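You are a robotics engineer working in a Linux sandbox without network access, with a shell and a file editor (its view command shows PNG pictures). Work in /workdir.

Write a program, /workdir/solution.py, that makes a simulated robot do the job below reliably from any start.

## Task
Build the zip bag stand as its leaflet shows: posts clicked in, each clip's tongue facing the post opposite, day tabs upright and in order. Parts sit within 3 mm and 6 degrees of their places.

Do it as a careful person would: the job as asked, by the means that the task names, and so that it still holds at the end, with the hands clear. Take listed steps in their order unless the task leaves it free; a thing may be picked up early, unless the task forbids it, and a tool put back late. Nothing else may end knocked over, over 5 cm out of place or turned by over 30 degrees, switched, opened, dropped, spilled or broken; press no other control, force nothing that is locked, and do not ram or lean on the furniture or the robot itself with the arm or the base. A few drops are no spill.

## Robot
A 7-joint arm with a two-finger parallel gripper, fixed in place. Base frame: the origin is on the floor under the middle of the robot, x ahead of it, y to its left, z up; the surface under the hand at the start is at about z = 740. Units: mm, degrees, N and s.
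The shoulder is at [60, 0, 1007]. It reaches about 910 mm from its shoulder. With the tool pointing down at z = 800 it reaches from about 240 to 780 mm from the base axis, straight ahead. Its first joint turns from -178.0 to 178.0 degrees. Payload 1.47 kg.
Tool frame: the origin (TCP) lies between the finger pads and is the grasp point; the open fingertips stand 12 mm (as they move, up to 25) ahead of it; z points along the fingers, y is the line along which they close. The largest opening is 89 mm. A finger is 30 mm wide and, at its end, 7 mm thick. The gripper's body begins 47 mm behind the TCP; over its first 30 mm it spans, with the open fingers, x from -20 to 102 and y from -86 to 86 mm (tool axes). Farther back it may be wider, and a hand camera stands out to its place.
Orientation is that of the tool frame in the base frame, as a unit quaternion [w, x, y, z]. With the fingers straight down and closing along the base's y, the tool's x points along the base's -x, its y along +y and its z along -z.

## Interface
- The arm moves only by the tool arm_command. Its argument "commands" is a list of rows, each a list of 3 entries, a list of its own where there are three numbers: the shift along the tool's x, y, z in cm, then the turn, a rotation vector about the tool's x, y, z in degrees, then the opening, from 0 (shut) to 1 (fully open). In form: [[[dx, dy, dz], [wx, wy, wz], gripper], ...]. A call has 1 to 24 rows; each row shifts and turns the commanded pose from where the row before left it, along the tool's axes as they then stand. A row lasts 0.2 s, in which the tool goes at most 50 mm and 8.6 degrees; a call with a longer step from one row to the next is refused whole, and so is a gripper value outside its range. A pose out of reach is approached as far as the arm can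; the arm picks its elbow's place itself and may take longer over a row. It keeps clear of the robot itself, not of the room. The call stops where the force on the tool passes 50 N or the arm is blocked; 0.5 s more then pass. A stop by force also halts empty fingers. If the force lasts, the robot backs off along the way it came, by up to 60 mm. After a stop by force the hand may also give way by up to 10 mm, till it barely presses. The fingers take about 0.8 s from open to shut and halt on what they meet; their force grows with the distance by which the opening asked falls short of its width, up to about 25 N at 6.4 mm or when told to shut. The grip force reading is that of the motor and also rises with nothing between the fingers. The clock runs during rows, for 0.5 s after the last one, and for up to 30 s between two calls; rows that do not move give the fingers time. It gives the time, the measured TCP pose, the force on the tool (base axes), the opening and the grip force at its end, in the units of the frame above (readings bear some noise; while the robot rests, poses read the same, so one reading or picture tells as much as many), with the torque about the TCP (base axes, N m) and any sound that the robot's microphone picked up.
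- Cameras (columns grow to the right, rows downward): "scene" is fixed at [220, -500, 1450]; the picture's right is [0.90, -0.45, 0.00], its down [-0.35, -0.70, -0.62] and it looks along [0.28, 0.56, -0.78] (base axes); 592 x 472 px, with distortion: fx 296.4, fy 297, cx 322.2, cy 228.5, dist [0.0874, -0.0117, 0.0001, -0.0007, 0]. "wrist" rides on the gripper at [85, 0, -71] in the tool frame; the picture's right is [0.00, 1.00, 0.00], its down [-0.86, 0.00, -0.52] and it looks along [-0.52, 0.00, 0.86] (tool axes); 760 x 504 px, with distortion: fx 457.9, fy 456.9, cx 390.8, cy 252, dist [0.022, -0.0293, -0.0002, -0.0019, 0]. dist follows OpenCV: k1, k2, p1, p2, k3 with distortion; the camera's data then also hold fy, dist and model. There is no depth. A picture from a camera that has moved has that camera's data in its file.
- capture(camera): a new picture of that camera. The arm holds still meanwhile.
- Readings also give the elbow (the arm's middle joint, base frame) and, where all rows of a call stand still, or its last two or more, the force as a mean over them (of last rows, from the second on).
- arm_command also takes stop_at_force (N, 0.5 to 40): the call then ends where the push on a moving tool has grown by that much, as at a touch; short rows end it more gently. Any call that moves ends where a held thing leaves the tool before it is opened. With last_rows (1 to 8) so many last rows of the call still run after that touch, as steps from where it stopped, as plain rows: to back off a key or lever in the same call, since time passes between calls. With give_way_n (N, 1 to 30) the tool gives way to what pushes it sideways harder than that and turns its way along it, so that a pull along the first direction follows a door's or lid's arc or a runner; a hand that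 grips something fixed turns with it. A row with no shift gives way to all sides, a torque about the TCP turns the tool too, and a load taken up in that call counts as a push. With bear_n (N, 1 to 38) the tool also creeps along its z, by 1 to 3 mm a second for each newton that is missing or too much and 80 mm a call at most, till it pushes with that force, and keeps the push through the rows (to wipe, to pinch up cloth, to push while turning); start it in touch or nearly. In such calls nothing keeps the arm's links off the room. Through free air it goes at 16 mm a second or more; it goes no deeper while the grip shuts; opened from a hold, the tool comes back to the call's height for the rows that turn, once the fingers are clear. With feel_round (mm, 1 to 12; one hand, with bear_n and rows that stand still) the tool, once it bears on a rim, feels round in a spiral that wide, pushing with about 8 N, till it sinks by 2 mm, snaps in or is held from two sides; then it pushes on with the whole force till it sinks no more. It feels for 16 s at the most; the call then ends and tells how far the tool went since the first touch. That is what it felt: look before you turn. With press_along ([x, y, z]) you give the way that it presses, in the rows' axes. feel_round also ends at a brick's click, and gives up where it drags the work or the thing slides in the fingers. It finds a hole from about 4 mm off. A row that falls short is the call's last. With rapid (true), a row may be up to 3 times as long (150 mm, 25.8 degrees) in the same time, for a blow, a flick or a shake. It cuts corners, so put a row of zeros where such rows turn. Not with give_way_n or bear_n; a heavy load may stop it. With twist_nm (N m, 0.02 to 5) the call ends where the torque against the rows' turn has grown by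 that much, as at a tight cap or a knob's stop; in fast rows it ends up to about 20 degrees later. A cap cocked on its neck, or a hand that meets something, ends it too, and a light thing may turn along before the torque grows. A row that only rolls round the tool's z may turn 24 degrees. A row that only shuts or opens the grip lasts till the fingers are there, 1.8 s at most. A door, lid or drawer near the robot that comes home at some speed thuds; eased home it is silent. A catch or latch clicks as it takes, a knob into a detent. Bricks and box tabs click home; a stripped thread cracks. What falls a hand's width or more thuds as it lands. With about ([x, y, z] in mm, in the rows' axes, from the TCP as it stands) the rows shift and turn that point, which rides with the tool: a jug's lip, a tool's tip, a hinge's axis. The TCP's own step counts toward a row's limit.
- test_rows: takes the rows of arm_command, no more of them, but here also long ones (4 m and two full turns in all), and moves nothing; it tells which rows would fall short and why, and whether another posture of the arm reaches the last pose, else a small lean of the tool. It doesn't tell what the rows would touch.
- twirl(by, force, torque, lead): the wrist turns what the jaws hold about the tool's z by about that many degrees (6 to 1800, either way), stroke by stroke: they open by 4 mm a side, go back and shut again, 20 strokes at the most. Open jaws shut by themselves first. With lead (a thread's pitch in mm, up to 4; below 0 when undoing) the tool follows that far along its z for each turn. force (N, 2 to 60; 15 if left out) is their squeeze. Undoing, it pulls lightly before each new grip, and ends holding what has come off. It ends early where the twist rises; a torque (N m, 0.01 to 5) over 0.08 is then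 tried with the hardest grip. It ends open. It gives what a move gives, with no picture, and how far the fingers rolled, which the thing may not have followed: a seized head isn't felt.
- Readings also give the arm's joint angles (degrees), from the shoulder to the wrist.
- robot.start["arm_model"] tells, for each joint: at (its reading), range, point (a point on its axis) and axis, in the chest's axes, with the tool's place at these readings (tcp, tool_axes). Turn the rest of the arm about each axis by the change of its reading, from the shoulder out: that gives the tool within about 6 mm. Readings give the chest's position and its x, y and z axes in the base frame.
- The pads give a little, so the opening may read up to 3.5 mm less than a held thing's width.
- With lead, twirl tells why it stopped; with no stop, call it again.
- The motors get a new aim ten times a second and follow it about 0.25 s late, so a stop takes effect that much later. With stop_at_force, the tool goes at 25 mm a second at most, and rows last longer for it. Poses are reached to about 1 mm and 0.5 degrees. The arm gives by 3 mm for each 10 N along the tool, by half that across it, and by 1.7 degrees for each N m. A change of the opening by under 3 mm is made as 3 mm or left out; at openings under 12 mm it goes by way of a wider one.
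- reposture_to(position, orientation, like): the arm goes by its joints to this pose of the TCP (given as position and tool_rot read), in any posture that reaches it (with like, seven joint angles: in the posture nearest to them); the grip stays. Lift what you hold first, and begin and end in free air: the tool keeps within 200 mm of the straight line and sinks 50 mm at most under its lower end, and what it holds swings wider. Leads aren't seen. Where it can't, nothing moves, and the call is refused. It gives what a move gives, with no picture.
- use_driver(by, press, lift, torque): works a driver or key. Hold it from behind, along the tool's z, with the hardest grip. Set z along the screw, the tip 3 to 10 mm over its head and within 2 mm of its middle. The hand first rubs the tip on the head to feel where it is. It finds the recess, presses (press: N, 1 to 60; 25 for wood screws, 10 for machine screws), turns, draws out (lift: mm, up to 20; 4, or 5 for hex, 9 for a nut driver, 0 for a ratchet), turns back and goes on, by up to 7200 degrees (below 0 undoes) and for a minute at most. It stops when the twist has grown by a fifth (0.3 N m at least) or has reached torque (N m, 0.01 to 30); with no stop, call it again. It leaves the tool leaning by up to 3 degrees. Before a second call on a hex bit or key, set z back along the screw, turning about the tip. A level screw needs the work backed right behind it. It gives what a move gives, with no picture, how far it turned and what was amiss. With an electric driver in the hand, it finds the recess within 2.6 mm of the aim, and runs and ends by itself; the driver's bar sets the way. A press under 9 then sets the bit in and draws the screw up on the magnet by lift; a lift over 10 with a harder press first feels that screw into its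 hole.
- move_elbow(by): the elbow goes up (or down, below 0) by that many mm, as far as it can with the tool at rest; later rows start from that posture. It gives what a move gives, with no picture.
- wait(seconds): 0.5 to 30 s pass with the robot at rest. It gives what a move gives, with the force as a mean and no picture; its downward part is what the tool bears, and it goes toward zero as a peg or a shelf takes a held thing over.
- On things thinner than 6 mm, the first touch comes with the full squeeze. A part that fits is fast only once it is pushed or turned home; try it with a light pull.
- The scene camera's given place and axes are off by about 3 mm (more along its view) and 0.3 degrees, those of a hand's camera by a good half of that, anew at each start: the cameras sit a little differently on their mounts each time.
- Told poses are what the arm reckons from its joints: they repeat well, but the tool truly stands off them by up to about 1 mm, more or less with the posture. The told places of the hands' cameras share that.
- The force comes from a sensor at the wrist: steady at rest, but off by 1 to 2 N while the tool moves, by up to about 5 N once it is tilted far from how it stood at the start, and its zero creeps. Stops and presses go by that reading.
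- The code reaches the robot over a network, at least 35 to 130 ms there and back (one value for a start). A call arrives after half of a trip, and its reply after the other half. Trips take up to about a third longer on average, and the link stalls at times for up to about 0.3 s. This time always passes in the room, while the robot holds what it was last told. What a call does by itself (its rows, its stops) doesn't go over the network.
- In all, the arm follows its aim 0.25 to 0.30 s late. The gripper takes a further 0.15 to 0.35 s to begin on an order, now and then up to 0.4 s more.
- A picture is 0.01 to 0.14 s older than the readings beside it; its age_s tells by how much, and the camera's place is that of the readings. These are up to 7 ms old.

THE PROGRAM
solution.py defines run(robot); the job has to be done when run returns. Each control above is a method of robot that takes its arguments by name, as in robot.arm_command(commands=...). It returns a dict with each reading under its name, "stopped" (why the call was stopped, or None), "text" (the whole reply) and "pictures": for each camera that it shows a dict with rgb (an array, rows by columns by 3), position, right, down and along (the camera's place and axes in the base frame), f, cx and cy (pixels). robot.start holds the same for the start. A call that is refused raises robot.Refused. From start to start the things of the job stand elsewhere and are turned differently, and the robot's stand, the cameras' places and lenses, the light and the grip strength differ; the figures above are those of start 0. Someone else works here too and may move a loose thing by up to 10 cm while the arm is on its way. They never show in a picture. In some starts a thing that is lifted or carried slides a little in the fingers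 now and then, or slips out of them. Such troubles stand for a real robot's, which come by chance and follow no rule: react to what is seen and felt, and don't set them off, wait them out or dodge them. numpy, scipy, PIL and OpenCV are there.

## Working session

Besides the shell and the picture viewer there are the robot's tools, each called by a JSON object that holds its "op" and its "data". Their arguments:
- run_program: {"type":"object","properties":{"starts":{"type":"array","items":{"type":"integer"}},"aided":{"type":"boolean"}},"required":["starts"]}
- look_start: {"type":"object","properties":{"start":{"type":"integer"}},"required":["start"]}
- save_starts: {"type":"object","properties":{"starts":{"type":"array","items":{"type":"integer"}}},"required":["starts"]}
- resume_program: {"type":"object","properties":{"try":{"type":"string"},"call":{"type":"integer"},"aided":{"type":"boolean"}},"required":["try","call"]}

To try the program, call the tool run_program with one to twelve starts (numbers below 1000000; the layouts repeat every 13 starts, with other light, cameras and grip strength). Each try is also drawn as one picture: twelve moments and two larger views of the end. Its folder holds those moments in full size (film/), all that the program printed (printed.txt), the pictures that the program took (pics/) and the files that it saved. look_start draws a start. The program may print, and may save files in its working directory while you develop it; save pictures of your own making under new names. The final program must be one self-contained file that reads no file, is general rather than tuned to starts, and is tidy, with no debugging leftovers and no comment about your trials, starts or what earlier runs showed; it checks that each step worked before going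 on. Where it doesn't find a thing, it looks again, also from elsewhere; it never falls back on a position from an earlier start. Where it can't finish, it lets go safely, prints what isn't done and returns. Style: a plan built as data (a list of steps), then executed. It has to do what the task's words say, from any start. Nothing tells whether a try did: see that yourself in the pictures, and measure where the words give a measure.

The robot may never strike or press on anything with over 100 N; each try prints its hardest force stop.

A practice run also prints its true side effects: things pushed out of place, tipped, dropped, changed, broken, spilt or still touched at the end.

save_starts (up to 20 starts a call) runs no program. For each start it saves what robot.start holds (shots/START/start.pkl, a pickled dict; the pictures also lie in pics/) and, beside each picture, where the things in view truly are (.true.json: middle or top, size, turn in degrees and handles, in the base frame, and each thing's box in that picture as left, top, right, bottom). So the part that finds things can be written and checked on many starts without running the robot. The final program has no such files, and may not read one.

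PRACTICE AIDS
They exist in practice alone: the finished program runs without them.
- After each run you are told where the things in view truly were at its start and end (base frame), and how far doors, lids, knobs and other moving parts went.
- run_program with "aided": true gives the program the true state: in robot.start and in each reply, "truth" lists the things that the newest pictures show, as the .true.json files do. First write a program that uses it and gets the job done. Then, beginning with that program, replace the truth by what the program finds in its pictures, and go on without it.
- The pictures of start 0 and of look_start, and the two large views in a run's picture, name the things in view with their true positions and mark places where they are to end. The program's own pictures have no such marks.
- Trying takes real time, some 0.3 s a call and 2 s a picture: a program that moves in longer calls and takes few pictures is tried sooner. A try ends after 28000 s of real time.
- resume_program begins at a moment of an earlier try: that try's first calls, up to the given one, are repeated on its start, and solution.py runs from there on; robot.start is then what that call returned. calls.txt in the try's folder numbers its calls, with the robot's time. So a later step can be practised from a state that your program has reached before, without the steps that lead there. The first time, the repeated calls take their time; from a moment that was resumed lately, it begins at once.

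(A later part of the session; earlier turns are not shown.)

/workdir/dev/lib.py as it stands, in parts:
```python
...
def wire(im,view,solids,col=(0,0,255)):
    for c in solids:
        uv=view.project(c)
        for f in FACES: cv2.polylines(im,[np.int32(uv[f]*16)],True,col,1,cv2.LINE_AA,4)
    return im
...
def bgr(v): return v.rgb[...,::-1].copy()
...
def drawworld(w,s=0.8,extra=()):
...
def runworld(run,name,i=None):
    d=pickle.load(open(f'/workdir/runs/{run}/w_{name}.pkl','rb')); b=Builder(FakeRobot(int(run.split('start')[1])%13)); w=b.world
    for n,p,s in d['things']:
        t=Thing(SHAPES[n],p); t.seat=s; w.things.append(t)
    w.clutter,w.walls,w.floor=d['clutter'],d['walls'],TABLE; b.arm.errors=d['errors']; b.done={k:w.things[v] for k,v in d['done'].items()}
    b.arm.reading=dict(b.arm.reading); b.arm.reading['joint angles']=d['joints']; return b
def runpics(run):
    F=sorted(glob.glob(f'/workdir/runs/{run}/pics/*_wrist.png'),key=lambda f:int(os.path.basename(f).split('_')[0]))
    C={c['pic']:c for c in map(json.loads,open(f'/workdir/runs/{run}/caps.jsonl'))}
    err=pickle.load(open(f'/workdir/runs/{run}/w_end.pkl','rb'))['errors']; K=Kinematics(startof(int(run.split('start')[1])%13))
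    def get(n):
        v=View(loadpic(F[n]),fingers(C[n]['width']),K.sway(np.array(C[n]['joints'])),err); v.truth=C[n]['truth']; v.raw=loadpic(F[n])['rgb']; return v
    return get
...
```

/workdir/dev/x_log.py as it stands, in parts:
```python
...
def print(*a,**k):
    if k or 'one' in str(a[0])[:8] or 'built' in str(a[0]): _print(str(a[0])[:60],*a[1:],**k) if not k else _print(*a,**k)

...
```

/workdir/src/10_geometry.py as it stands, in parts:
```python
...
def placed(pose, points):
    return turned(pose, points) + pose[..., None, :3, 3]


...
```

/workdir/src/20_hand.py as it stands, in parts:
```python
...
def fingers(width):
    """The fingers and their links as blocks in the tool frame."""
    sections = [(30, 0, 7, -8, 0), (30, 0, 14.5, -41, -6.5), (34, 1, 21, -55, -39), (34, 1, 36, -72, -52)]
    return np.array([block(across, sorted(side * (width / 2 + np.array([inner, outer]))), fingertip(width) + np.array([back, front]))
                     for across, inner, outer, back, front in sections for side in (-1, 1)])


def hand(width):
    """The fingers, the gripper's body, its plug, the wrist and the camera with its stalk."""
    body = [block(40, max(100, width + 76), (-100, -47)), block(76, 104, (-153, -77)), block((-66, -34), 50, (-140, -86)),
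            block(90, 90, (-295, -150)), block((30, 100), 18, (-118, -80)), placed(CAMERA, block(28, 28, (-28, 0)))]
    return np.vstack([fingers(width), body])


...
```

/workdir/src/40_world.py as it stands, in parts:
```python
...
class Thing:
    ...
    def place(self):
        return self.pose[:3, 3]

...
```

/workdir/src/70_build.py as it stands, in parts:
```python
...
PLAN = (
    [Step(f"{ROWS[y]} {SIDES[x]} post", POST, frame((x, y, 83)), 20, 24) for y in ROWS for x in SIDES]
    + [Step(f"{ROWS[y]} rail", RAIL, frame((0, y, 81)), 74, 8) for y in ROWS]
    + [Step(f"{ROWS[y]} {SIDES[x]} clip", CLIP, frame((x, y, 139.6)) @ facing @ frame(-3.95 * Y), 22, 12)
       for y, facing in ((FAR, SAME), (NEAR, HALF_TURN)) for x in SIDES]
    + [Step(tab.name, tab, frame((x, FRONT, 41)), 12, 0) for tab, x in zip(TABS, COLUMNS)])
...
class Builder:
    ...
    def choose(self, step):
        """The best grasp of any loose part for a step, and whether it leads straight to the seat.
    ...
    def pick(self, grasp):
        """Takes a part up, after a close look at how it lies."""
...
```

```bash
cd /workdir; cat src/30_vision.py; cat dev/x_log.py dev/x_inject.py
```

```text
# ---------------------------------------------------------------- vision

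HUES = {"green": (132, 38), "yellow": (52, 17), "red": (3, 18), "blue": (212, 22), "wood": (36, 17)}
RESTING = np.array([20, 20, 1, 0.4, 0.4, 10])
ANYHOW = np.array([20, 20, 20, 8, 8, 10])
LEVEL = np.array([20, 20, 0.005, 0.002, 0.002, 10])
ERROR_SPREAD = np.array([0.035] * 7 + [1.5] * 3 + [0.2] * 3)
Match = namedtuple("Match", "pose support")


def tinted(rgb, tint):
    """Which colours are of the given tint; white and grey stand for all that have no strong hue."""
    hsv = cv2.cvtColor(np.float32(rgb).reshape(-1, 1, 3), cv2.COLOR_RGB2HSV).reshape(rgb.shape)
    if tint not in HUES:
        return hsv[..., 1] < 0.4
    hue, play = HUES[tint]
    return (np.abs((hsv[..., 0] - hue + 180) % 360 - 180) < play) & (hsv[..., 1] > 0.27)


def lookup(image, pixels, fill=0):
    """An image's values at a table of pixel positions."""
    return cv2.remap(image, np.float32(pixels), None, cv2.INTER_LINEAR, borderValue=(fill,) * 4)


class View:
    """A picture of the hand camera, freed of distortion."""

    def __init__(self, picture, blockers, sway, errors):
        """blockers are the blocks that ride with the tool; sway is how the tool moves with each joint."""
        axes = Rotation.from_matrix(np.array([picture["right"], picture["down"], picture["along"]]).T).as_matrix()
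        self.told, self.blockers, self.sway = frame(picture["position"], axes) @ inverse(CAMERA), blockers, sway
        self.correct(errors)
        self.lens = np.array([[picture["f"], 0, picture["cx"]], [0, picture.get("fy", picture["f"]), picture["cy"]], [0, 0, 1]])
        self.size = picture["rgb"].shape[1::-1]
        maps = cv2.initUndistortRectifyMap(self.lens, np.float64(picture.get("dist", [0] * 5)), None, self.lens, self.size, cv2.CV_32FC1)
        self.rgb = cv2.GaussianBlur(cv2.remap(picture["rgb"], *maps, cv2.INTER_CUBIC, borderMode=cv2.BORDER_REPLICATE), (0, 0), 0.7)
        self.grain = np.median(np.linalg.norm(np.diff(np.float32(self.rgb[::4]), axis=1), axis=2))
        self.clear = np.zeros(self.size[::-1], np.uint8)
        self.clear[5:-5, 5:-5] = 1
        for outline in self.project(placed(self.tool, blockers)):
            hull = cv2.convexHull(np.int32(np.clip(outline, -8000, 8000)))
            cv2.polylines(cv2.fillConvexPoly(self.clear, hull, 0), [hull], True, 0, 30)
        self.edge_field = None

    def correct(self, errors):
        """Sets the tool's and the camera's poses from the errors of the seven joints and of the camera's mount."""
        self.tool = self.told @ twist(self.sway @ errors[:7])
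        self.pose = self.tool @ CAMERA @ twist(errors[7:])

    @property
    def eye(self):
        return self.pose[:3, 3]

    @property
    def matrix(self):
        return self.lens @ inverse(self.pose)[:3]

    def project(self, points):
        pixels = (points - self.eye) @ self.pose[:3, :3] @ self.lens.T
        return pixels[..., :2] / np.maximum(pixels[..., 2:], 1)

    def rays(self, pixels):
        return np.c_[pixels, np.ones(len(pixels))] @ inverse(self.lens).T @ self.pose[:3, :3].T

    def frames(self, points, border=6):
        pixels = self.project(points)
        return ((pixels > border) & (pixels < np.subtract(self.size, border))).all(-1)

    def shows(self, points, solids):
        """Which points lie in the picture and behind neither the blocks nor the fingers."""
        shown = self.frames(points)
        if shown.any():
            solids = np.vstack([solids, placed(self.tool, self.blockers)])
            pixels, outlines = self.project(points[shown]), self.project(solids)
            across = ((outlines.max(1) > pixels.min(0)) & (outlines.min(1) < pixels.max(0))).all(1)
            shown[shown] = ~hidden(self.eye, points[shown], solids[across])
        return shown

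    def edges(self):
        """The edge pixels, and for each the doubled heading of a level edge there, weighted by its strength."""
        slopes = np.stack([cv2.Sobel(self.rgb, cv2.CV_16S, *order) for order in ((1, 0), (0, 1))])
        floor = 8 * (1 + self.grain)
        rows, columns = np.nonzero(cv2.Canny(*slopes, floor, 1.6 * floor, L2gradient=True) & self.clear)
        slopes = np.float32(slopes[:, rows, columns])
        slopes = slopes[:, np.arange(len(rows)), np.linalg.norm(slopes, axis=0).argmax(1)].T
        pixels = np.c_[columns, rows]
        normals = np.c_[slopes, -dot(slopes, pixels)] @ self.lens @ self.pose[:3, :3].T
        doubled = 2 * np.arctan2(normals[:, 1], normals[:, 0])
        strength = np.minimum(1, np.linalg.norm(slopes, axis=1) / (2 * floor))
        return pixels, np.c_[np.cos(doubled), np.sin(doubled)] * strength[:, None]

    @property
    def field(self):
        """The edges' headings as a smooth image of bytes, with 128 for zero."""
        if self.edge_field is None:
            pixels, headings = self.edges()
            field = np.zeros(self.size[::-1] + (2,), np.float32)
            field[pixels[:, 1], pixels[:, 0]] = headings
            field = 3.3 * cv2.GaussianBlur(field, (0, 0), 1.2)
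            self.edge_field = np.uint8(128.5 + 127 * field / np.maximum(1, np.linalg.norm(field, axis=2, keepdims=True)))
        return self.edge_field

    def nearest_edges(self, pixels, tangents, reach):
        """For each pixel, the offset across its tangent to the best edge within reach, and that edge's weight."""
        steps = np.arange(-2 * round(reach) - 3, 2 * round(reach) + 4) / 2
        lines = pixels[:, None] + steps[:, None] * (tangents[:, None, ::-1] * [-1, 1])
        before, middle, after = (np.float32(lookup(self.rgb, lines + shift * tangents[:, None])) for shift in (-1.5, 0, 1.5))
        profile = (before + middle + after) / 3
        across = np.linalg.norm(profile[:, 2:] - profile[:, :-2], axis=2)
        left, here, right = across[:, :-2], across[:, 1:-1], across[:, 2:]
        floor = 1.5 + self.grain
        peaks = (here >= left) & (here > right) & (here > floor) & (np.linalg.norm(after - before, axis=2)[:, 2:-2] < 1.3 * here)
        merit = peaks * np.sqrt(np.minimum(here, 40)) * np.exp(-(steps[2:-2] / reach) ** 2)
        best = np.arange(len(pixels)), merit.argmax(1)
        nudge = (left - right)[best] / np.minimum((left - 2 * here + right)[best], -1e-6)
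        return steps[2:-2][best[1]] + np.clip(nudge, -1, 1) / 4, peaks[best] * np.minimum(1, here[best] / (4 * floor))

    def compare(self, points, tangents, reach):
        """The offsets from edge points to the picture's edges, their weights and their slopes in space.

        They count in pixels, or in half millimetres where those are larger.
        """
        matrix, pixels = self.matrix, self.project(points)
        depths = points @ matrix[2, :3] + matrix[2, 3]
        slopes = (matrix[:2, :3] - pixels[:, :, None] * matrix[2, :3]) / depths[:, None, None]
        along = unit(dot(slopes, tangents[:, None]))
        offsets, weights = self.nearest_edges(pixels, along, max(2, reach * self.lens[0, 0] / np.median(depths)))
        slopes = along[:, :1] * slopes[:, 1] - along[:, 1:] * slopes[:, 0]
        grain = np.maximum(1, 0.5 * np.linalg.norm(slopes, axis=1))
        return offsets / grain, weights, slopes / grain[:, None]


def levers(slopes, points, pivot):
    """How the offsets change as the points are shifted along a pivot's axes and turned about them."""
    return np.hstack([slopes @ pivot[:3, :3], np.radians(np.cross(points - pivot[:3, 3], slopes)) @ pivot[:3, :3]])


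def robust_step(slopes, offsets, weights, softness, so_far, spread):
    """The least-squares step that discounts stray offsets and keeps the whole change within its spread."""
    step = np.zeros(len(spread))
    for _ in range(5):
        weighted = slopes.T * (weights / (1 + ((offsets - slopes @ step.astype(slopes.dtype)) / softness) ** 2))
        step = np.linalg.solve(weighted @ slopes + np.diag(2.0 / spread ** 2), weighted @ offsets - 2 * so_far / spread ** 2)
    return step


def sightings(shape, pose, views, others):
    """The views that show a shape, each with the indices of the edge samples shown and which of them must stand out."""
    seen, points, solids = [], placed(pose, shape.edges), np.vstack([placed(pose, shape.solids), others])
    for view in views:
        shown = np.nonzero(view.shows(points, solids))[0]
        facing = dot(shape.sides[shown], (placed(inverse(pose), view.eye[None]) - shape.edges[shown])[:, None]) > 0
        outline = shape.marked[shown] | (facing[:, 0] != facing[:, 1])
        if outline.sum() >= 6:
            seen.append((view, shown, outline))
    return seen


def fit(shape, pose, views, others=NO_SOLIDS, spread=RESTING, axes=np.eye(3), reaches=(4, 2.5, 1.5, 1)):
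    """Moves a pose till the shape's edges lie on the pictures' edges.

    spread is how far it is expected to shift along the axes and turn about them. The match's support
    is the share of the shape's outline that the pictures confirm, with its short edges counting for more.
    """
    change = np.zeros(6)
    for stage, reach in enumerate(reaches):
        if stage % 2 == 0:
            seen = sightings(shape, pose, views, others)
        if not seen:
            return Match(pose, 0.0)
        rows = []
        for view, shown, outline in seen:
            points = placed(pose, shape.edges[shown])
            offsets, weights, slopes = view.compare(points, turned(pose, shape.tangents[shown]), reach)
            rows.append((levers(slopes, points, frame(pose[:3, 3], axes)), offsets, weights, outline, shown))
        slopes, offsets, weights, outline, shown = (np.concatenate(column) for column in zip(*rows))
        step = robust_step(slopes, offsets, weights * np.where(outline, 1, 0.5), 0.45 * reach, change, spread)
        pose, change = moved(pose, step, axes), change + step
    hits = (np.abs(offsets - slopes @ step) < 1.2) & (weights > 0)
    direction = np.abs(shape.tangents[shown]).argmax(1)
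    counts, confirmed = np.bincount(direction, outline), np.bincount(direction, outline & hits)
    return Match(pose, np.average(confirmed / (counts + 1), weights=np.sqrt(counts)))


def calibrate(things, views, errors, reaches):
    """Adjusts the things' poses and the errors of the joints and the camera's mount till all views agree."""
    spread = np.concatenate([ERROR_SPREAD] + [LEVEL if thing.shape is BASE else RESTING for thing in things])
    change = np.r_[errors, np.zeros(6 * len(things))]
    for stage, reach in enumerate(reaches):
        if stage % 2 == 0:
            seen = [sightings(thing.shape, thing.pose, views, NO_SOLIDS) for thing in things]
        rows = []
        for index, thing in enumerate(things):
            for view, shown, outline in seen[index]:
                some = shown[outline][::3]
                points = placed(thing.pose, thing.shape.edges[some])
                offsets, weights, slopes = view.compare(points, turned(thing.pose, thing.shape.tangents[some]), reach)
                block = np.zeros((len(points), len(spread)), np.float32)
                block[:, :13] = -np.hstack([levers(slopes, points, view.tool) @ view.sway, levers(slopes, points, view.pose)])
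                block[:, 13 + 6 * index:19 + 6 * index] = levers(slopes, points, frame(thing.place))
                rows.append((block, np.float32(offsets), np.float32(weights)))
        step = robust_step(*(np.concatenate(column) for column in zip(*rows)), 0.45 * reach, change, spread)
        change = change + step
        for thing, motion in zip(things, step[13:].reshape(-1, 6)):
            thing.pose = moved(thing.pose, motion)
        for view in views:
            view.correct(change[:13])
    return change[:13]


def colouring(shape, pose, views, others=NO_SOLIDS):
    """The share of the shape's plain faces that show its tint, and how bright its dark faces are beside them."""
    points, normals = placed(pose, shape.patches), turned(pose, shape.patch_normals)
    plain, dimness = [np.zeros(1)], []
    for view in views:
        shown = dot(normals, unit(view.eye - points)) > 0.3
        shown[shown] = view.shows(points[shown], np.vstack([placed(pose, shape.solids), others]))
        if shown.any():
            rgb, dark = lookup(view.rgb, view.project(points[shown])[None])[0], shape.patch_dark[shown]
            plain.append(tinted(rgb, shape.tint)[~dark])
            if dark.sum() > 2 and (~dark).sum() > 2:
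                dimness.append(rgb[dark].max(1).mean() / (1 + np.median(rgb[~dark].max(1))))
    return np.concatenate(plain).mean(), np.median(dimness) if dimness else np.nan


def tint_share(points, tint, views):
    """For each point, the share of the views framing it that show the tint close by."""
    shown = np.array([lookup(view.clear, view.project(points)[None])[0] for view in views])
    coloured = [lookup(cv2.dilate(np.uint8(tinted(view.rgb, tint)), np.ones((5, 5))), view.project(points)[None])[0] for view in views]
    return (shown * coloured).sum(0) / np.maximum(1, shown.sum(0))


class Sheet:
    """The views laid flat on a level plane and averaged, so that only edges at that height stay sharp."""

    def __init__(self, views, height, area, step=1.5):
        low, high = area
        self.low, self.step = low, step
        size = np.int32((high - low) / step) + 1
        total = np.zeros((size[1], size[0], 6), np.float32)
        for view in views:
            reach = 0.85 * (view.eye[2] - height)
            first = np.clip(np.int32((view.eye[:2] - reach - low) / step), 0, size)
            last = np.clip(np.int32((view.eye[:2] + reach - low) / step), 0, size)
            if (last > first).all():
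                corner = low + first * step
                warp = view.matrix @ [[step, 0, corner[0]], [0, step, corner[1]], [0, 0, height], [0, 0, 1]]
                field, rgb, clear = (cv2.warpPerspective(image, warp, tuple(map(int, last - first)), flags=cv2.INTER_LINEAR | cv2.WARP_INVERSE_MAP)
                                     for image in (view.field, view.rgb, view.clear))
                x, y = (np.float32(corner[k] + step * np.arange(last[k] - first[k]) - view.eye[k]) / reach for k in (0, 1))
                weight = clear * np.maximum(0, 1 - x ** 2 - y[:, None] ** 2, dtype=np.float32)
                total[first[1]:last[1], first[0]:last[0]] += np.dstack([np.float32(field) / 127 - 128 / 127, rgb, clear]) * weight[..., None]
        self.weight = total[..., 5]
        self.field, self.rgb = total[..., :2] / (total[..., 5:] + 0.8), total[..., 2:5] / (total[..., 5:] + 1e-6)

    def at(self, image, points):
        cells = np.clip(np.int32((points[..., :2] - self.low) / self.step + 0.5), 0, np.subtract(image.shape[1::-1], 1))
        return image[cells[..., 1], cells[..., 0]]


def proposals(shape, rest, views, area, count, taken=NO_SOLIDS):
    """Likely poses of a shape that lies as in the rest pose, in an area and outside the taken blocks; the best first."""
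    points, tangents = placed(rest, shape.edges), turned(rest, shape.tangents)
    upper = (turned(rest, shape.sides)[..., 2].max(1) > 0.9) & (points[:, 2] > points[:, 2].max() - 6.5)
    points, tangents = points[upper], tangents[upper]
    headings = np.arctan2(tangents[:, 1], tangents[:, 0]) + np.pi / 2
    sheet = Sheet(views, np.median(points[:, 2]), area)
    field = cv2.GaussianBlur(sheet.field, (0, 0), 0.8)
    strength = np.linalg.norm(field, axis=2)
    patches = placed(rest, shape.patches)[(turned(rest, shape.patch_normals)[:, 2] > 0.9) & ~shape.patch_dark]
    patches = patches[np.linspace(0, len(patches) - 1, 9).astype(int)]
    coloured = cv2.dilate(np.uint8(tinted(sheet.rgb, shape.tint)), np.ones((9, 9)))
    rows, columns = np.nonzero((strength > 0.2) & (cv2.dilate(coloured, np.ones((7, 7))) > 0))
    spots = np.c_[sheet.low + np.c_[columns, rows] * sheet.step, np.zeros(len(rows))]
    across = np.arctan2(field[rows, columns, 1], field[rows, columns, 0]) / 2

    def best(poses, samples, kept):
        some = np.linspace(0, len(points) - 1, samples).astype(int)
        doubled = 2 * (headings[some] + np.arctan2(poses[:, 1, 0], poses[:, 0, 0])[:, None])
        scores = dot(sheet.at(field, placed(poses, points[some])), np.stack([np.cos(doubled), np.sin(doubled)], -1)).mean(1)
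        order = np.argsort(-scores)[:kept]
        return poses[order[scores[order] > 0.1]]

    likely = []
    for anchor, flip in itertools.product(np.linspace(0, len(points) - 1, 4).astype(int), (0, 180)):
        poses = frame(spots, rotation(Z, np.degrees(across - headings[anchor]) + flip)) @ frame(-points[anchor] * [1, 1, 0])
        likely.append(best(poses[sheet.at(coloured, placed(poses, patches)).mean(1) > 0.5], 12, 600))
    poses = best(np.vstack(likely), 100, 4000)
    poses, chosen = poses @ rest, []
    poses = poses[outside(poses[:, :3, 3], taken) > 5]
    while len(poses) and len(chosen) < count:
        chosen.append(poses[0])
        poses = poses[apart(poses, poses[0])[0] > np.clip(shape.radius / 4, 12, 20)]
    return chosen


def edge_cloud(views):
    """The points in space at which several views agree on an edge."""
    found = []
    for index, view in enumerate(views):
        others = sorted((other for other in views if np.linalg.norm(other.eye - view.eye) > 40),
                        key=lambda other: np.linalg.norm(other.eye - view.eye))[:11]
        pixels, headings = view.edges()
        some = np.random.default_rng(index).permutation(len(pixels))[:4500]
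        rays, headings = view.rays(pixels[some]), np.float32(unit(headings[some]))
        steep = rays[:, 2] < -0.5
        rays, headings = rays[steep] / -rays[steep, 2:], headings[steep]
        if len(others) < 3 or not len(rays):
            continue
        nearness = np.linspace(1, 2.1, 130, dtype=np.float32) / np.float32(view.eye[2] - TABLE + 6)
        agreement, witnesses = np.zeros((2, len(rays), len(nearness)), np.float32)
        for other in others:
            start, way = np.float32(other.matrix @ np.r_[view.eye, 1]), np.float32(rays @ other.matrix[:, :3].T)
            u, v, w = (way[:, k, None] + start[k] * nearness for k in range(3))
            spots = np.dstack([u, v]) / np.maximum(w, 1e-3)[..., None]
            bearing = 2 * np.arctan2(*(other.eye - view.eye)[1::-1])
            crosswise = np.float32(np.sqrt(0.51 + 0.49 * headings @ [[np.cos(bearing)], [np.sin(bearing)]]))
            field, weight = np.float32(lookup(other.field, spots, 128)) - 128, lookup(other.clear, spots) * crosswise
            agreement += weight * np.clip((field[..., 0] * headings[:, :1] + field[..., 1] * headings[:, 1:]) / 100, 0, 1)
            witnesses += weight
        score = agreement / (witnesses + 1)
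        best = score.argmax(1)
        rival = np.where(np.abs(np.arange(len(nearness)) - best[:, None]) > 5, score, 0).max(1)
        sure = (score.max(1) > 0.6) & (score.max(1) - rival > 0.14)
        found.append(np.c_[view.eye + rays[sure] / nearness[best[sure], None], np.full(sure.sum(), index)])
    points = np.vstack(found + [np.zeros((0, 4))])
    distances, neighbours = cKDTree(points[:, :3]).query(points[:, :3], 8, distance_upper_bound=4)
    seconded = (np.isfinite(distances) & (np.r_[points[:, 3], 0][neighbours] != points[:, 3:])).sum(1) >= 2
    return points[seconded, :3]


def strays(shape, cloud, count):
    """Likely poses of a shape that may lie in any way, by how well its upper edges run through a cloud; the best first."""
    chance, tree = np.random.default_rng(0), cKDTree(cloud)

    def nearness(points):
        return np.maximum(0, 1 - (tree.query(points, distance_upper_bound=4)[0] / 4) ** 2)

    def along(origins, ways):
        across = unit(np.cross(ways, chance.normal(size=ways.shape)))
        return frame(origins, np.stack([ways, across, np.cross(ways, across)], -1))

    def best(poses, samples, kept):
        some = np.linspace(0, len(shape.edges) - 1, samples).astype(int)
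        poses = poses[placed(poses, shape.edges[some])[..., 2].min(1) > TABLE - 4]
        upper = (shape.sides[some] @ poses[:, None, 2, :3, None]).max((2, 3)) > 0.3
        return poses[np.argsort(-(nearness(placed(poses, shape.edges[some])) * upper).sum(1))[:kept]]

    def distinct(poses, kept):
        chosen = []
        while len(poses) and len(chosen) < kept:
            chosen.append(poses[0])
            poses = poses[np.linalg.norm(placed(poses, shape.corners) - placed(poses[0], shape.corners), axis=2).max(1) > 8]
        return chosen

    lines = cloud[chance.integers(len(cloud), size=(150000, 2))]
    lengths = np.linalg.norm(lines[:, 1] - lines[:, 0], axis=1)
    lines = lines[(lengths > min(0.6 * shape.radius, 30)) & (lengths < 1.6 * shape.radius)]
    lines = lines[nearness(np.linspace(lines[:, 0], lines[:, 1], 6, axis=1)[:, 1:-1]).min(1, initial=1) > 0.7]
    if not len(lines):
        return []
    lines, samples = lines[chance.integers(len(lines), size=30000)], chance.integers(len(shape.edges), size=30000)
    poses = along(lines.mean(1), unit(lines[:, 1] - lines[:, 0])) @ inverse(along(shape.edges[samples], shape.tangents[samples]))
    polished = []
    for pose in distinct(best(best(poses, 24, 1500), 90, 300), 4 * count):
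        for size in (3, 2, 1.3, 0.8):
            nudges = chance.normal(0, size, (60, 6)) * np.repeat([0.7, 40 / shape.radius], 3) * (np.arange(60) > 0)[:, None]
            pose = np.vstack([best(pose @ twist(nudges), 90, 1), pose[None]])[0]
        polished.append(pose)
    return distinct(best(np.array(polished), 150, 4 * count), count) if polished else []
import pickle,time,json,functools,resource,traceback
np.set_printoptions(suppress=True,linewidth=200,precision=1)
_LOG=open('log.txt','a'); _S=dict(depth=0,t=0.0,n=0,pic=0,truth=[])
def log(*a): print('%6.1f c%-4d'%(_S['t'],_S['n']),'  '*_S['depth'],*a,file=_LOG,flush=True)
def _p(T): return '%s r%s'%(T[:3,3].round(1),Rotation.from_matrix(T[:3,:3]).as_rotvec(degrees=True).round(1))
def _d(A,B):
    return 'd%s r%s'%((B[:3,3]-A[:3,3]).round(2).tolist(),Rotation.from_matrix(B[:3,:3]@A[:3,:3].T).as_rotvec(degrees=True).round(1).tolist())
def _wrap(cls,name,pre=None,post=None):
    f=getattr(cls,name)
    @functools.wraps(f)
    def g(self,*a,**k):
        st=pre(self,*a,**k) if pre else None
        if isinstance(st,str): log(name,st)
        _S['depth']+=1
        try: r=f(self,*a,**k)
        except Setback as e:
            if not getattr(e,'logged',0): log('!!',name,'SETBACK',e); e.logged=1
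            raise
        finally: _S['depth']-=1
        if post:
            s=post(self,r,st,*a,**k)
            if s: log(name,'->',s)
        return r
    setattr(cls,name,g)
def _save(b,name):
    w=b.world; th=w.things
    pickle.dump(dict(things=[(t.shape.name,t.pose,t.seat) for t in th],clutter=w.clutter,walls=w.walls,errors=b.arm.errors,done={k:th.index(v) for k,v in b.done.items() if v in th},n=_S['n'],joints=b.arm.joints),open(name,'wb'))
_tilt=lambda T:np.degrees(np.arccos(np.clip(-T[2,2],-1,1)))
def _do(b,s):
    _save(b,'w_%s.pkl'%s.what.replace(' ','_')); return '======== '+s.what+' cpu %.0f rss %d'%(time.process_time(),resource.getrusage(0).ru_maxrss/1e3)
_wrap(Builder,'do',_do)
_wrap(Builder,'survey',lambda b:'',lambda b,r,st:'%s err %s base %s'%({s.name:len(b.world.all(s)) for s in KIT if len(b.world.all(s))!=KIT[s]},np.round(b.arm.errors,2).tolist(),_p(b.world.base.pose)))
_wrap(Builder,'choose',None,lambda b,r,st,s:'%s at %s cost %.1f tilt %.0f/%.0f open %.0f/%.0f'%('direct' if r[1] else 'RELAY',r[0].thing.place.round(),r[0].cost,_tilt(r[0].pick),_tilt(r[0].goal@r[0].hold),r[0].opening,r[0].width))
for _n in 'pick drag lift lay_down line_up seat press inspect recover withdraw release'.split():
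    if hasattr(Builder,_n): _wrap(Builder,_n,lambda b,*a,**k:'')
_wrap(Builder,'rescan',lambda b,a,*r:str(a.round().tolist()),lambda b,r,st,*a:'%s'%({s.name:len(b.world.all(s)) for s in KIT if len(b.world.all(s))!=KIT[s]}))
_wrap(Builder,'measure_grip',lambda b,*a,**k:b.grip.copy(),lambda b,r,st,*a,**k:'pic %d sup %.2f '%(_S['pic'],_S.get('sup',0))+_d(st,b.grip))
_wrap(Builder,'locate_base',lambda b,*a,**k:b.world.base.pose.copy(),lambda b,r,st,*a,**k:'sup %.2f '%_S.get('sup',0)+_d(st,b.world.base.pose))
_wrap(Builder,'is_seated',None,lambda b,r,st,s,*a,**k:'%s %s %s'%(s.what,r,_S.get('rec')))
def _rec(w,r,st,shape,pose,views,*a,**k):
    _S['rec']='sup %.2f '%r.support+_d(pose,r.pose)
    if len(views)==1 and a and a[0] and a[0][0].seat is None: return 'pic %d %s '%(_S['pic'],shape.name)+_S['rec']
_wrap(World,'recognise',None,_rec)
_fit=fit
def fit(*a,**k):
    m=_fit(*a,**k); _S['sup']=m.support; return m
def _gl(a,r,st,target,*s,**k):
    rd=a.reading
    if k or rd['stopped'] or r.strip('[]None'):
        return 'short %s F%s w%.1f %s %s %s'%((target[:3,3]-a.pose[:3,3]).round(1),np.array(rd['wrist_force']),a.width,k,'STOP '+str(rd['stopped'])[:50] if rd['stopped'] else '',r if r.strip('[]None') else '')
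_wrap(Arm,'glide',None,_gl)
_wrap(Arm,'grip',None,lambda a,r,st,w:'%.1f: %.1f F%s'%(w,a.width,np.array(a.reading['wrist_force'])))
_wrap(Arm,'reach',None,lambda a,r,st,t,*s:None if r else 'FAILED '+_d(a.pose,t)+a.reading['text'][:200])
class _Proxy:
    def __init__(s,robot): s.r=robot; s.Refused=robot.Refused; s.start=robot.start
    def __getattr__(s,n):
        def f(**k):
            _S['n']+=1
            try: o=getattr(s.r,n)(**k)
            except s.Refused as e:
                log('refused',n,np.round(k.get('like',0)),str(e)[:100]); raise
            _S['t']=o.get('time_s',_S['t']); _S['last']=o
            if o.get('pictures'): _S['pic']+=1
            if n=='capture':
                v=_S['b'].arm; _S['truth']=((o.get('truth') or [])+_S['truth'])[:40]
                print(json.dumps(dict(pic=_S['pic'],joints=v.joints.tolist(),width=v.width,truth=o.get('truth'))),file=open('caps.jsonl','a'))
            if n!='arm_command' and (o.get('heard') or o.get('stopped')): log(n,o.get('heard'),o.get('stopped'))
            return o
        return f
_init=Builder.__init__
def _binit(b,robot): _init(b,robot); _S['b']=b
Builder.__init__=_binit
_run=run
def run(robot):
    try: _run(_Proxy(robot))
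    except Exception: log(traceback.format_exc()); raise
    finally: log('END cpu %.0f rss %d'%(time.process_time(),resource.getrusage(0).ru_maxrss/1e3)); _save(_S['b'],'w_end.pkl')
_wrap(Arm,'feel_round',lambda a,*r:a.pose.copy(),lambda a,r,st,*k:_d(st,a.pose)+' F%s '%np.array(a.reading['wrist_force'])+str(a.reading['stopped'])+' '+str(a.reading.get('heard'))+' | '+a.reading['text'].split('\n')[0][:200])

_print=print
def print(*a,**k):
    if k or 'one' in str(a[0])[:8] or 'built' in str(a[0]): _print(str(a[0])[:60],*a[1:],**k) if not k else _print(*a,**k)

def _near(shape,place):
    T=[x for x in (_S.get('truth') or []) if shape.name.split()[-1] in x['name']]
    x=min(T,key=lambda x:np.linalg.norm(place-x['centre']),default=None)
    return 'truth %s t%s y%s'%(x['centre'],x['tilt'],x['yaw']) if x else ''
def _fs(w,r,st,views,place,doubted=None):
    new=[t for t in w.things if t not in st]
    return 'pic %d at %s %d views %s | '%(_S['pic'],place.round(),len(views),'doubted '+doubted.shape.name if doubted else 'suspect')+'; '.join('%s %s t%.0f y%.0f %s'%(t.shape.name,t.place.round(1),np.degrees(np.arccos(np.clip(t.pose[2,2],-1,1))),np.degrees(np.arctan2(t.pose[1,0],t.pose[0,0])),_near(t.shape,t.place)) for t in new)+' lacking %s'%[s.name for s in w.lacking]
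def _fs0(w,*a):
    _save(_S['b'],'w_s%d.pkl'%_S['pic']); return list(w.things)
_wrap(World,'find_stray',_fs0,_fs)
import os
_start=int(os.path.basename(os.getcwd()).split('start')[1]); _rng=np.random.default_rng(_start); _hit=set()
_seat=Builder.seat
def _seat2(b,step):
    if step.what not in _hit:
        _hit.add(step.what)
        if _rng.random()<{POST:.25,RAIL:.4,CLIP:.35}.get(step.shape,.7):
            arm=b.arm; put=b.goals(step)[b.placing(b.goals(step)) or 0]@inverse(b.grip)
            s=_rng.uniform(0,1); here=arm.aim; T=(put if _rng.random()<.5 else here).copy(); T[:3,3]=here[:3,3]*(1-s)+s*(put[:3,3]+100*Z)
            try: b.go_above(T,0)
            except NoWay: pass
            log('INJECT drop',step.shape.name,arm.pose[:3,3].round()); arm.grip(b.held_width+12); arm.grip(0); b.check_hold()
    return _seat(b,step)
if 26<=_start<65: Builder.seat=_seat2
_pick=Builder.pick
def _pick2(b,g):
    if (len(b.done),) not in _hit and g.thing.pose[2,3]<765:
        _hit.add((len(b.done),))
        if len(b.done) in (1,4,6,9,12):
            p=plan_drag(g.thing,b.world,b.arm); log('INJECT drag',g.thing.shape.name,g.thing.place.round(),p and (p[1].round(),p[0][:3,2].round(2))); b.drag(g.thing)
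    return _pick(b,g)
if 65<=_start<78: Builder.pick=_pick2
```

```bash
cd /workdir; cat dev/show.sh; cat dev/pics.py; dev/show.sh 021_start17 335 395 220; ls runs/021_start17 runs/021_start17/film
```

```text
#!/bin/bash
# show.sh RUNDIRPREFIX from to  (call numbers)
awk -v a=$2 -v b=$3 '{n=substr($2,2)+0} n>=a && n<=b' /workdir/runs/$1/log.txt | sed -e 's/stopped in row//; s/the force on the tool changed.*by*//; s/.stop_at_force.: //; s/  */ /g' | cut -c1-${4:-140} | awk '{$1="";print}'
from lib import *
run=glob.glob(f'/workdir/runs/{sys.argv[1]}*')[0]
F=sorted(glob.glob(run+'/pics/*_wrist.png'),key=lambda f:int(os.path.basename(f).split('_')[0]))
ims=[]
for n in map(int,sys.argv[2:]):
    im=cv2.imread(F[n]); cv2.putText(im,str(n),(5,25),0,0.9,(0,0,255),2); ims.append(im)
c=2 if len(ims)<=4 else 3
ims+= [ims[0]*0]*(-len(ims)%c)
im=np.vstack([np.hstack(ims[k:k+c]) for k in range(0,len(ims),c)])
if c==3: im=cv2.resize(im,None,fx=0.68,fy=0.68,interpolation=cv2.INTER_AREA)
cv2.imwrite('/workdir/tmp/a.png',im)
 c335 glide -> short [ 0.3 0.2 -0.2] F[ 0.3 -0.5 -0.2] w14.0 {4}
 c337 glide -> short [ 0.6 -0.4 -1.4] F[0.4 3.1 1. ] w14.0 {5}
 c338 glide -> short [-0.1 -0.6 -9.9] F[0.3 1.3 0.7] w14.0 {8} STOP 8:
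 c339 release
 c340 grip -> 24.0: 23.9 F[ 0.4 -0.4 0. ]
 c341 glide -> short [0.5 0.1 0.1] F[ 0. -0.5 0. ] w23.9 {8}
 c343 glide -> short [ 0.6 1.2 -0.3] F[ 0.2 -0.5 0.2] w23.9 {8}
 c343 is_seated -> back rail True sup 0.74 d[-0.44, 0.74, 0.36] r[-0.4, 0.0, -0.1]
 c343 do ======== front rail cpu 90 rss 337
 c343 choose -> direct at [ 703. -163. 748.] cost 5.4 tilt 7/0 open 22/14
 c343 pick
 c344 grip -> 21.7: 21.1 F[ 0.4 -0.6 0.2]
 c347 glide -> short [-0.3 -0.1 0.2] F[-0.5 -0.1 0.2] w21.1 {5}
 c348 recognise -> pic 84 rail sup 0.76 d[0.45, 1.79, -0.1] r[0.0, 0.0, -0.1]
 c350 glide -> short [ 0.5 0.5 -11.4] F[ 0. -0.1 1. ] w21.1 {4} STOP 21:
 c350 !! pick SETBACK the fingers met something
 c350 recover
 c352 glide -> short [ 1.6 0.5 -1.2] F[-0.2 -0.2 0.1] w21.1 {12}
 c352 rescan [[539.0, -326.0], [869.0, 4.0]]
 c353 glide -> short [ 1.9 0.7 -1. ] F[-0.3 -0.2 0.1] w21.1 {8}
 c354 grip -> 0.0: 0.0 F[-0.1 -0.1 0.1]
 c383 find_stray -> pic 98 at [ 704. -163. 747.] 12 views doubted rail | rail [ 703.6 -163.3 747.7] t180 y-91 truth [703.0, -163.0, 747.0] t0 y-91.0 lacking []
 c383 rescan -> {}
 c383 do ======== front rail cpu 97 rss 337
 c383 choose -> direct at [ 704. -163. 748.] cost 6.8 tilt 7/0 open 22/14
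 c383 pick
 c384 grip -> 21.7: 22.0 F[-0.1 -0.3 0.1]
 c387 glide -> short [-0.5 -0.7 0.3] F[-0.2 -0.1 0.4] w22.0 {5}
 c388 recognise -> pic 99 rail sup 0.74 d[-0.1, 0.58, -0.06] r[-0.0, -0.0, 0.1]
 c390 glide -> short [ 0.6 0.7 -12. ] F[ 0.5 -0.2 1. ] w21.6 {4} STOP 21:
 c390 !! pick SETBACK the fingers met something
 c390 recover
 c392 glide -> short [ 1.9 1.2 -1.1] F[-0.3 -0.2 0. ] w22.0 {12}
 c392 rescan [[538.0, -328.0], [868.0, 2.0]]
 c393 glide -> short [ 2.2 0.9 -0.9] F[-0.3 -0.3 0.2] w22.0 {8}
 c394 grip -> 0.0: 0.0 F[-0.4 -0.1 0.1]
runs/021_start17:
calls.txt
caps.jsonl
film
film.png
log.txt
pics
printed.txt
solution.py
w_back_left_post.pkl
w_back_middle_post.pkl
w_back_rail.pkl
w_back_right_post.pkl
w_end.pkl
w_front_left_post.pkl
w_front_middle_post.pkl
w_front_rail.pkl
w_front_right_post.pkl
w_s113.pkl
w_s128.pkl
w_s143.pkl
w_s158.pkl
w_s173.pkl
w_s188.pkl
w_s203.pkl
w_s218.pkl
w_s233.pkl
w_s248.pkl
w_s98.pkl

runs/021_start17/film:
00_0s.png
01_53s.png
02_89s.png
03_176s.png
04_248s.png
05_348s.png
06_480s.png
07_665s.png
08_876s.png
09_1084s.png
10_1269s.png
11_1419s.png
```

```bash
cd /workdir; cat dev/lib.py; cat dev/t40.py
```

```text
import sys,glob,json,pickle,time,os
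os.environ.setdefault('OMP_NUM_THREADS','1'); os.environ.setdefault('OPENBLAS_NUM_THREADS','1')
sys.path.insert(0,'/workdir/dev')
for _f in sorted(glob.glob('/workdir/src/*.py')): exec(compile(open(_f).read(),_f,'exec'))
from util import grid as tile, zoom
np.set_printoptions(suppress=True,linewidth=170,precision=2)
BY={0:-150,1:-50,2:-250,3:-250,4:-150,5:-250,6:-150,7:-50,8:-150,9:-150,10:-150,11:-100,12:-50}
MOUNTS_=json.load(open('/workdir/dev/mounts.json'))
def runname(i): return '004_start0' if i==0 else f'005_start{i}'
def loadpic(f):
    p=json.load(open(f[:-4]+'.json')); p['rgb']=cv2.imread(f)[...,::-1].copy(); return p
def runviews(i,cal=True):
    m=twist(np.array(MOUNTS_[str(i)])) if cal else SAME
    return [View(loadpic(f),88.8,m) for f in sorted(glob.glob(f'/workdir/runs/{runname(i)}/pics/*_wrist.png'))[1:]]
def truthof(i): return json.load(open(f'/workdir/runs/{runname(i)}/truth.json'))
def wire(im,view,solids,col=(0,0,255)):
    for c in solids:
        uv=view.project(c)
        for f in FACES: cv2.polylines(im,[np.int32(uv[f]*16)],True,col,1,cv2.LINE_AA,4)
    return im
def dots(im,view,shape,pose,others=NO_SOLIDS,col=(0,0,255)):
    s,o=visible_edges(shape,pose,view,others)
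    for u,k in zip(view.project(placed(pose,shape.edges[s])),o): cv2.circle(im,tuple(np.int32(u*16)),12,col if k else (255,255,0),-1,cv2.LINE_AA,4)
    return im
def bgr(v): return v.rgb[...,::-1].copy()
def yawof(T): return np.degrees(np.arctan2(T[1,0],T[0,0]))
SHAPES={s.name:s for s in KIT}
TRUE={'post':'white post','rail':'grey rail','clip':'green bag clip','MON tab':'yellow day','TUE tab':'red day','WED tab':'blue day'}
def loadworld(run):
    d=pickle.load(open(f'/workdir/runs/{run}/world.pkl','rb')); w=World(); w.things=[Thing(SHAPES[n],p) for n,p in d['things']]
    w.clutter,w.walls,w.floor=d['clutter'],d['walls'],TABLE; return w,d
def drawworld(w,s=0.8,extra=()):
    im=np.full((int(900*s),int(1400*s),3),255,np.uint8)
    uv=lambda p:np.int32(np.stack([(650-p[...,1])*s,(1100-p[...,0])*s],-1))
    def pts(p,c):
        u=uv(p); ok=(u>=0).all(1)&(u<[im.shape[1],im.shape[0]]).all(1); im[u[ok,1],u[ok,0]]=c[ok] if np.ndim(c)>1 else c
    pts(w.walls,(0,160,0))
    c=w.clutter[np.argsort(w.clutter[:,2])]
    if len(c):
        col=cv2.applyColorMap(np.uint8(np.clip((c[:,2]-740)*2,0,255))[None],cv2.COLORMAP_JET)[0]
        for d in ([0,0,0],[1.3,0,0],[0,1.3,0],[1.3,1.3,0]): pts(c+d,col)
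    for t in w.things:
        for b in t.solids: cv2.polylines(im,[cv2.convexHull(uv(b))],True,(0,0,0) if t.shape in(BASE,RACK,HOLDER) else (200,0,200),1)
    for sol,col in extra:
        for b in sol: cv2.polylines(im,[cv2.convexHull(uv(b))],True,col,1)
    return im
def compare(w,TR):
    out=[]
    for t in w.things:
        if t.shape.name in TRUE:
            c=[x for x in TR if TRUE[t.shape.name] in x['name']]
            x=min(c,key=lambda x:np.linalg.norm(t.place-x['centre']),default=None)
            if x is None or np.linalg.norm(t.place-x['centre'])>15: out.append(f'{t.shape.name} UNMATCHED {t.place.round()}'); continue
            e=t.place-x['centre']; dy=(yawof(t.pose)-x['yaw']+180)%360-180
            if not(t.shape is CLIP or (t.shape is POST and x['tilt']>45)): dy=(dy+90)%180-90
            if np.abs(e).max()>3 or abs(dy)>2 or abs(np.degrees(np.arccos(t.pose[2,2]))-x['tilt'])%177>3: out.append(f"{t.shape.name} at {x['centre']} err {e.round(1)} yaw {dy:.1f} tilt {np.degrees(np.arccos(t.pose[2,2])):.1f}/{x['tilt']}")
    for x in TR:
        if any(v in x['name'] for v in TRUE.values()) and min(np.linalg.norm(t.place-x['centre']) for t in w.things)>15: out.append(f"MISSED {x['name']} {x['centre']} tilt {x['tilt']}")
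    return out
def startof(i): return pickle.load(open(f'/workdir/shots/{i}/start.pkl','rb'))
class FakeRobot:
    class Refused(Exception): pass
    def __init__(s,i): s.start=startof(i)
def surveyviews(run,K):
    V=[]; q=K.zero; ob=Obstacles(ROBOT_BODY,0)
    for f in sorted(glob.glob(f'/workdir/runs/{run}/pics/*_wrist.png'))[1:]:
        v=View(loadpic(f),fingers(0),np.zeros((6,7)),np.zeros(13)); p=K.column(v.told,0,ob,q)[0]; q=q if p is None else p; v.sway=K.sway(q); V.append(v)
    return V
def saveworld(i,b): pickle.dump(dict(things=[(t.shape.name,t.pose) for t in b.world.things],clutter=b.world.clutter,walls=b.world.walls,errors=b.arm.errors),open(f'/workdir/tmp/world{i}.pkl','wb'))
def offworld(i):
    d=pickle.load(open(f'/workdir/tmp/world{i}.pkl','rb')); b=Builder(FakeRobot(i)); w=b.world; w.things=[Thing(SHAPES[n],p) for n,p in d['things']]
    w.clutter,w.walls,w.floor=d['clutter'],d['walls'],TABLE; b.arm.errors=d['errors']; return b
def runworld(run,name,i=None):
    d=pickle.load(open(f'/workdir/runs/{run}/w_{name}.pkl','rb')); b=Builder(FakeRobot(int(run.split('start')[1])%13)); w=b.world
    for n,p,s in d['things']:
        t=Thing(SHAPES[n],p); t.seat=s; w.things.append(t)
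    w.clutter,w.walls,w.floor=d['clutter'],d['walls'],TABLE; b.arm.errors=d['errors']; b.done={k:w.things[v] for k,v in d['done'].items()}
    b.arm.reading=dict(b.arm.reading); b.arm.reading['joint angles']=d['joints']; return b
def runpics(run):
    F=sorted(glob.glob(f'/workdir/runs/{run}/pics/*_wrist.png'),key=lambda f:int(os.path.basename(f).split('_')[0]))
    C={c['pic']:c for c in map(json.loads,open(f'/workdir/runs/{run}/caps.jsonl'))}
    err=pickle.load(open(f'/workdir/runs/{run}/w_end.pkl','rb'))['errors']; K=Kinematics(startof(int(run.split('start')[1])%13))
    def get(n):
        v=View(loadpic(F[n]),fingers(C[n]['width']),K.sway(np.array(C[n]['joints'])),err); v.truth=C[n]['truth']; v.raw=loadpic(F[n])['rgb']; return v
    return get
def overlay(v,shape,pose,half=110,z=4,others=NO_SOLIDS):
    c=np.int32(v.project(pose[:3,3])); im=cv2.copyMakeBorder(bgr(v),half,half,half,half,cv2.BORDER_CONSTANT)[c[1]:c[1]+2*half,c[0]:c[0]+2*half]
    im=cv2.resize(im,None,fx=z,fy=z,interpolation=cv2.INTER_CUBIC)
    for _,shown,outline in sightings(shape,pose,[v],others):
        for u,k in zip(v.project(placed(pose,shape.edges[shown])),outline): cv2.circle(im,tuple(np.int32(((u-c+half)+0.5)*z)),2,(0,0,255) if k else (255,0,255),-1)
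    return im
from lib import *
ims=[]
for run,k in (('020_start16',7),('020_start26',7),('020_start31',14)):
    b=runworld(run,'end'); w=b.world; t=w.loose(PLAN[k].shape)[0]
    im=drawworld(w,1.6,[(t.solids,(0,0,255))]); u=int((650-t.place[1])*1.6); v=int((1100-t.place[0])*1.6); ims.append(im[v-250:v+250,u-270:u+270])
    shape,pose=t.shape,t.pose; others,own=w.obstacles([t]),Obstacles(placed(pose,shape.skin),TABLE)
    for axis,width in shape.grips:
        if abs(pose[2,axis])>.5: continue
        tools,c,hc=holds(shape,pose,axis,width,1); hold,goal,pc=placings(tools,width,b.goals(PLAN[k]),others,b.arm.kinematics)
        cr=crowding(pose@tools,width+6,others,own); ok=np.isfinite(cr)
        print(run,axis,'holds',len(tools),'pickable',ok.sum(),'placeable',len(set(hold)),'both',ok[list(set(hold))].sum(),'free way',sum(way_up_is_free(x,width+6,HOVER,others) for x in pose@tools[ok]),'reach',b.arm.kinematics.in_reach(raised(pose@tools[ok],HOVER)).sum(),pose[:3,2])
cv2.imwrite('../tmp/a.png',np.hstack(ims))
```

```bash
cd /workdir/dev; cat > t43.py <<'E'
from lib import *
run='021_start17'
b=runworld(run,'front_rail'); w=b.world
g,d=b.choose(PLAN[7]); print(g.pick.round(2),g.opening,g.cost)
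t=g.thing
im=drawworld(w,1.6,[(placed(g.pick,hand(g.opening)),(0,0,255))]); u=int((650-t.place[1])*1.6); v=int((1100-t.place[0])*1.6); im=im[v-252:v+252,u-300:u+300]
get=runpics(run); vw=get(84)
p=wire(bgr(vw),vw,placed(g.pick,fingers(g.opening)[:4]))
cv2.imwrite('../tmp/a.png',np.hstack([im,p]))
E
python3 t43.py
```

```text
[[   0.02    0.99   -0.11  706.64]
 [   1.     -0.02    0.   -110.13]
 [  -0.     -0.11   -0.99  768.15]
 [   0.      0.      0.      1.  ]] 21.718983852640665 5.467638975185388
```

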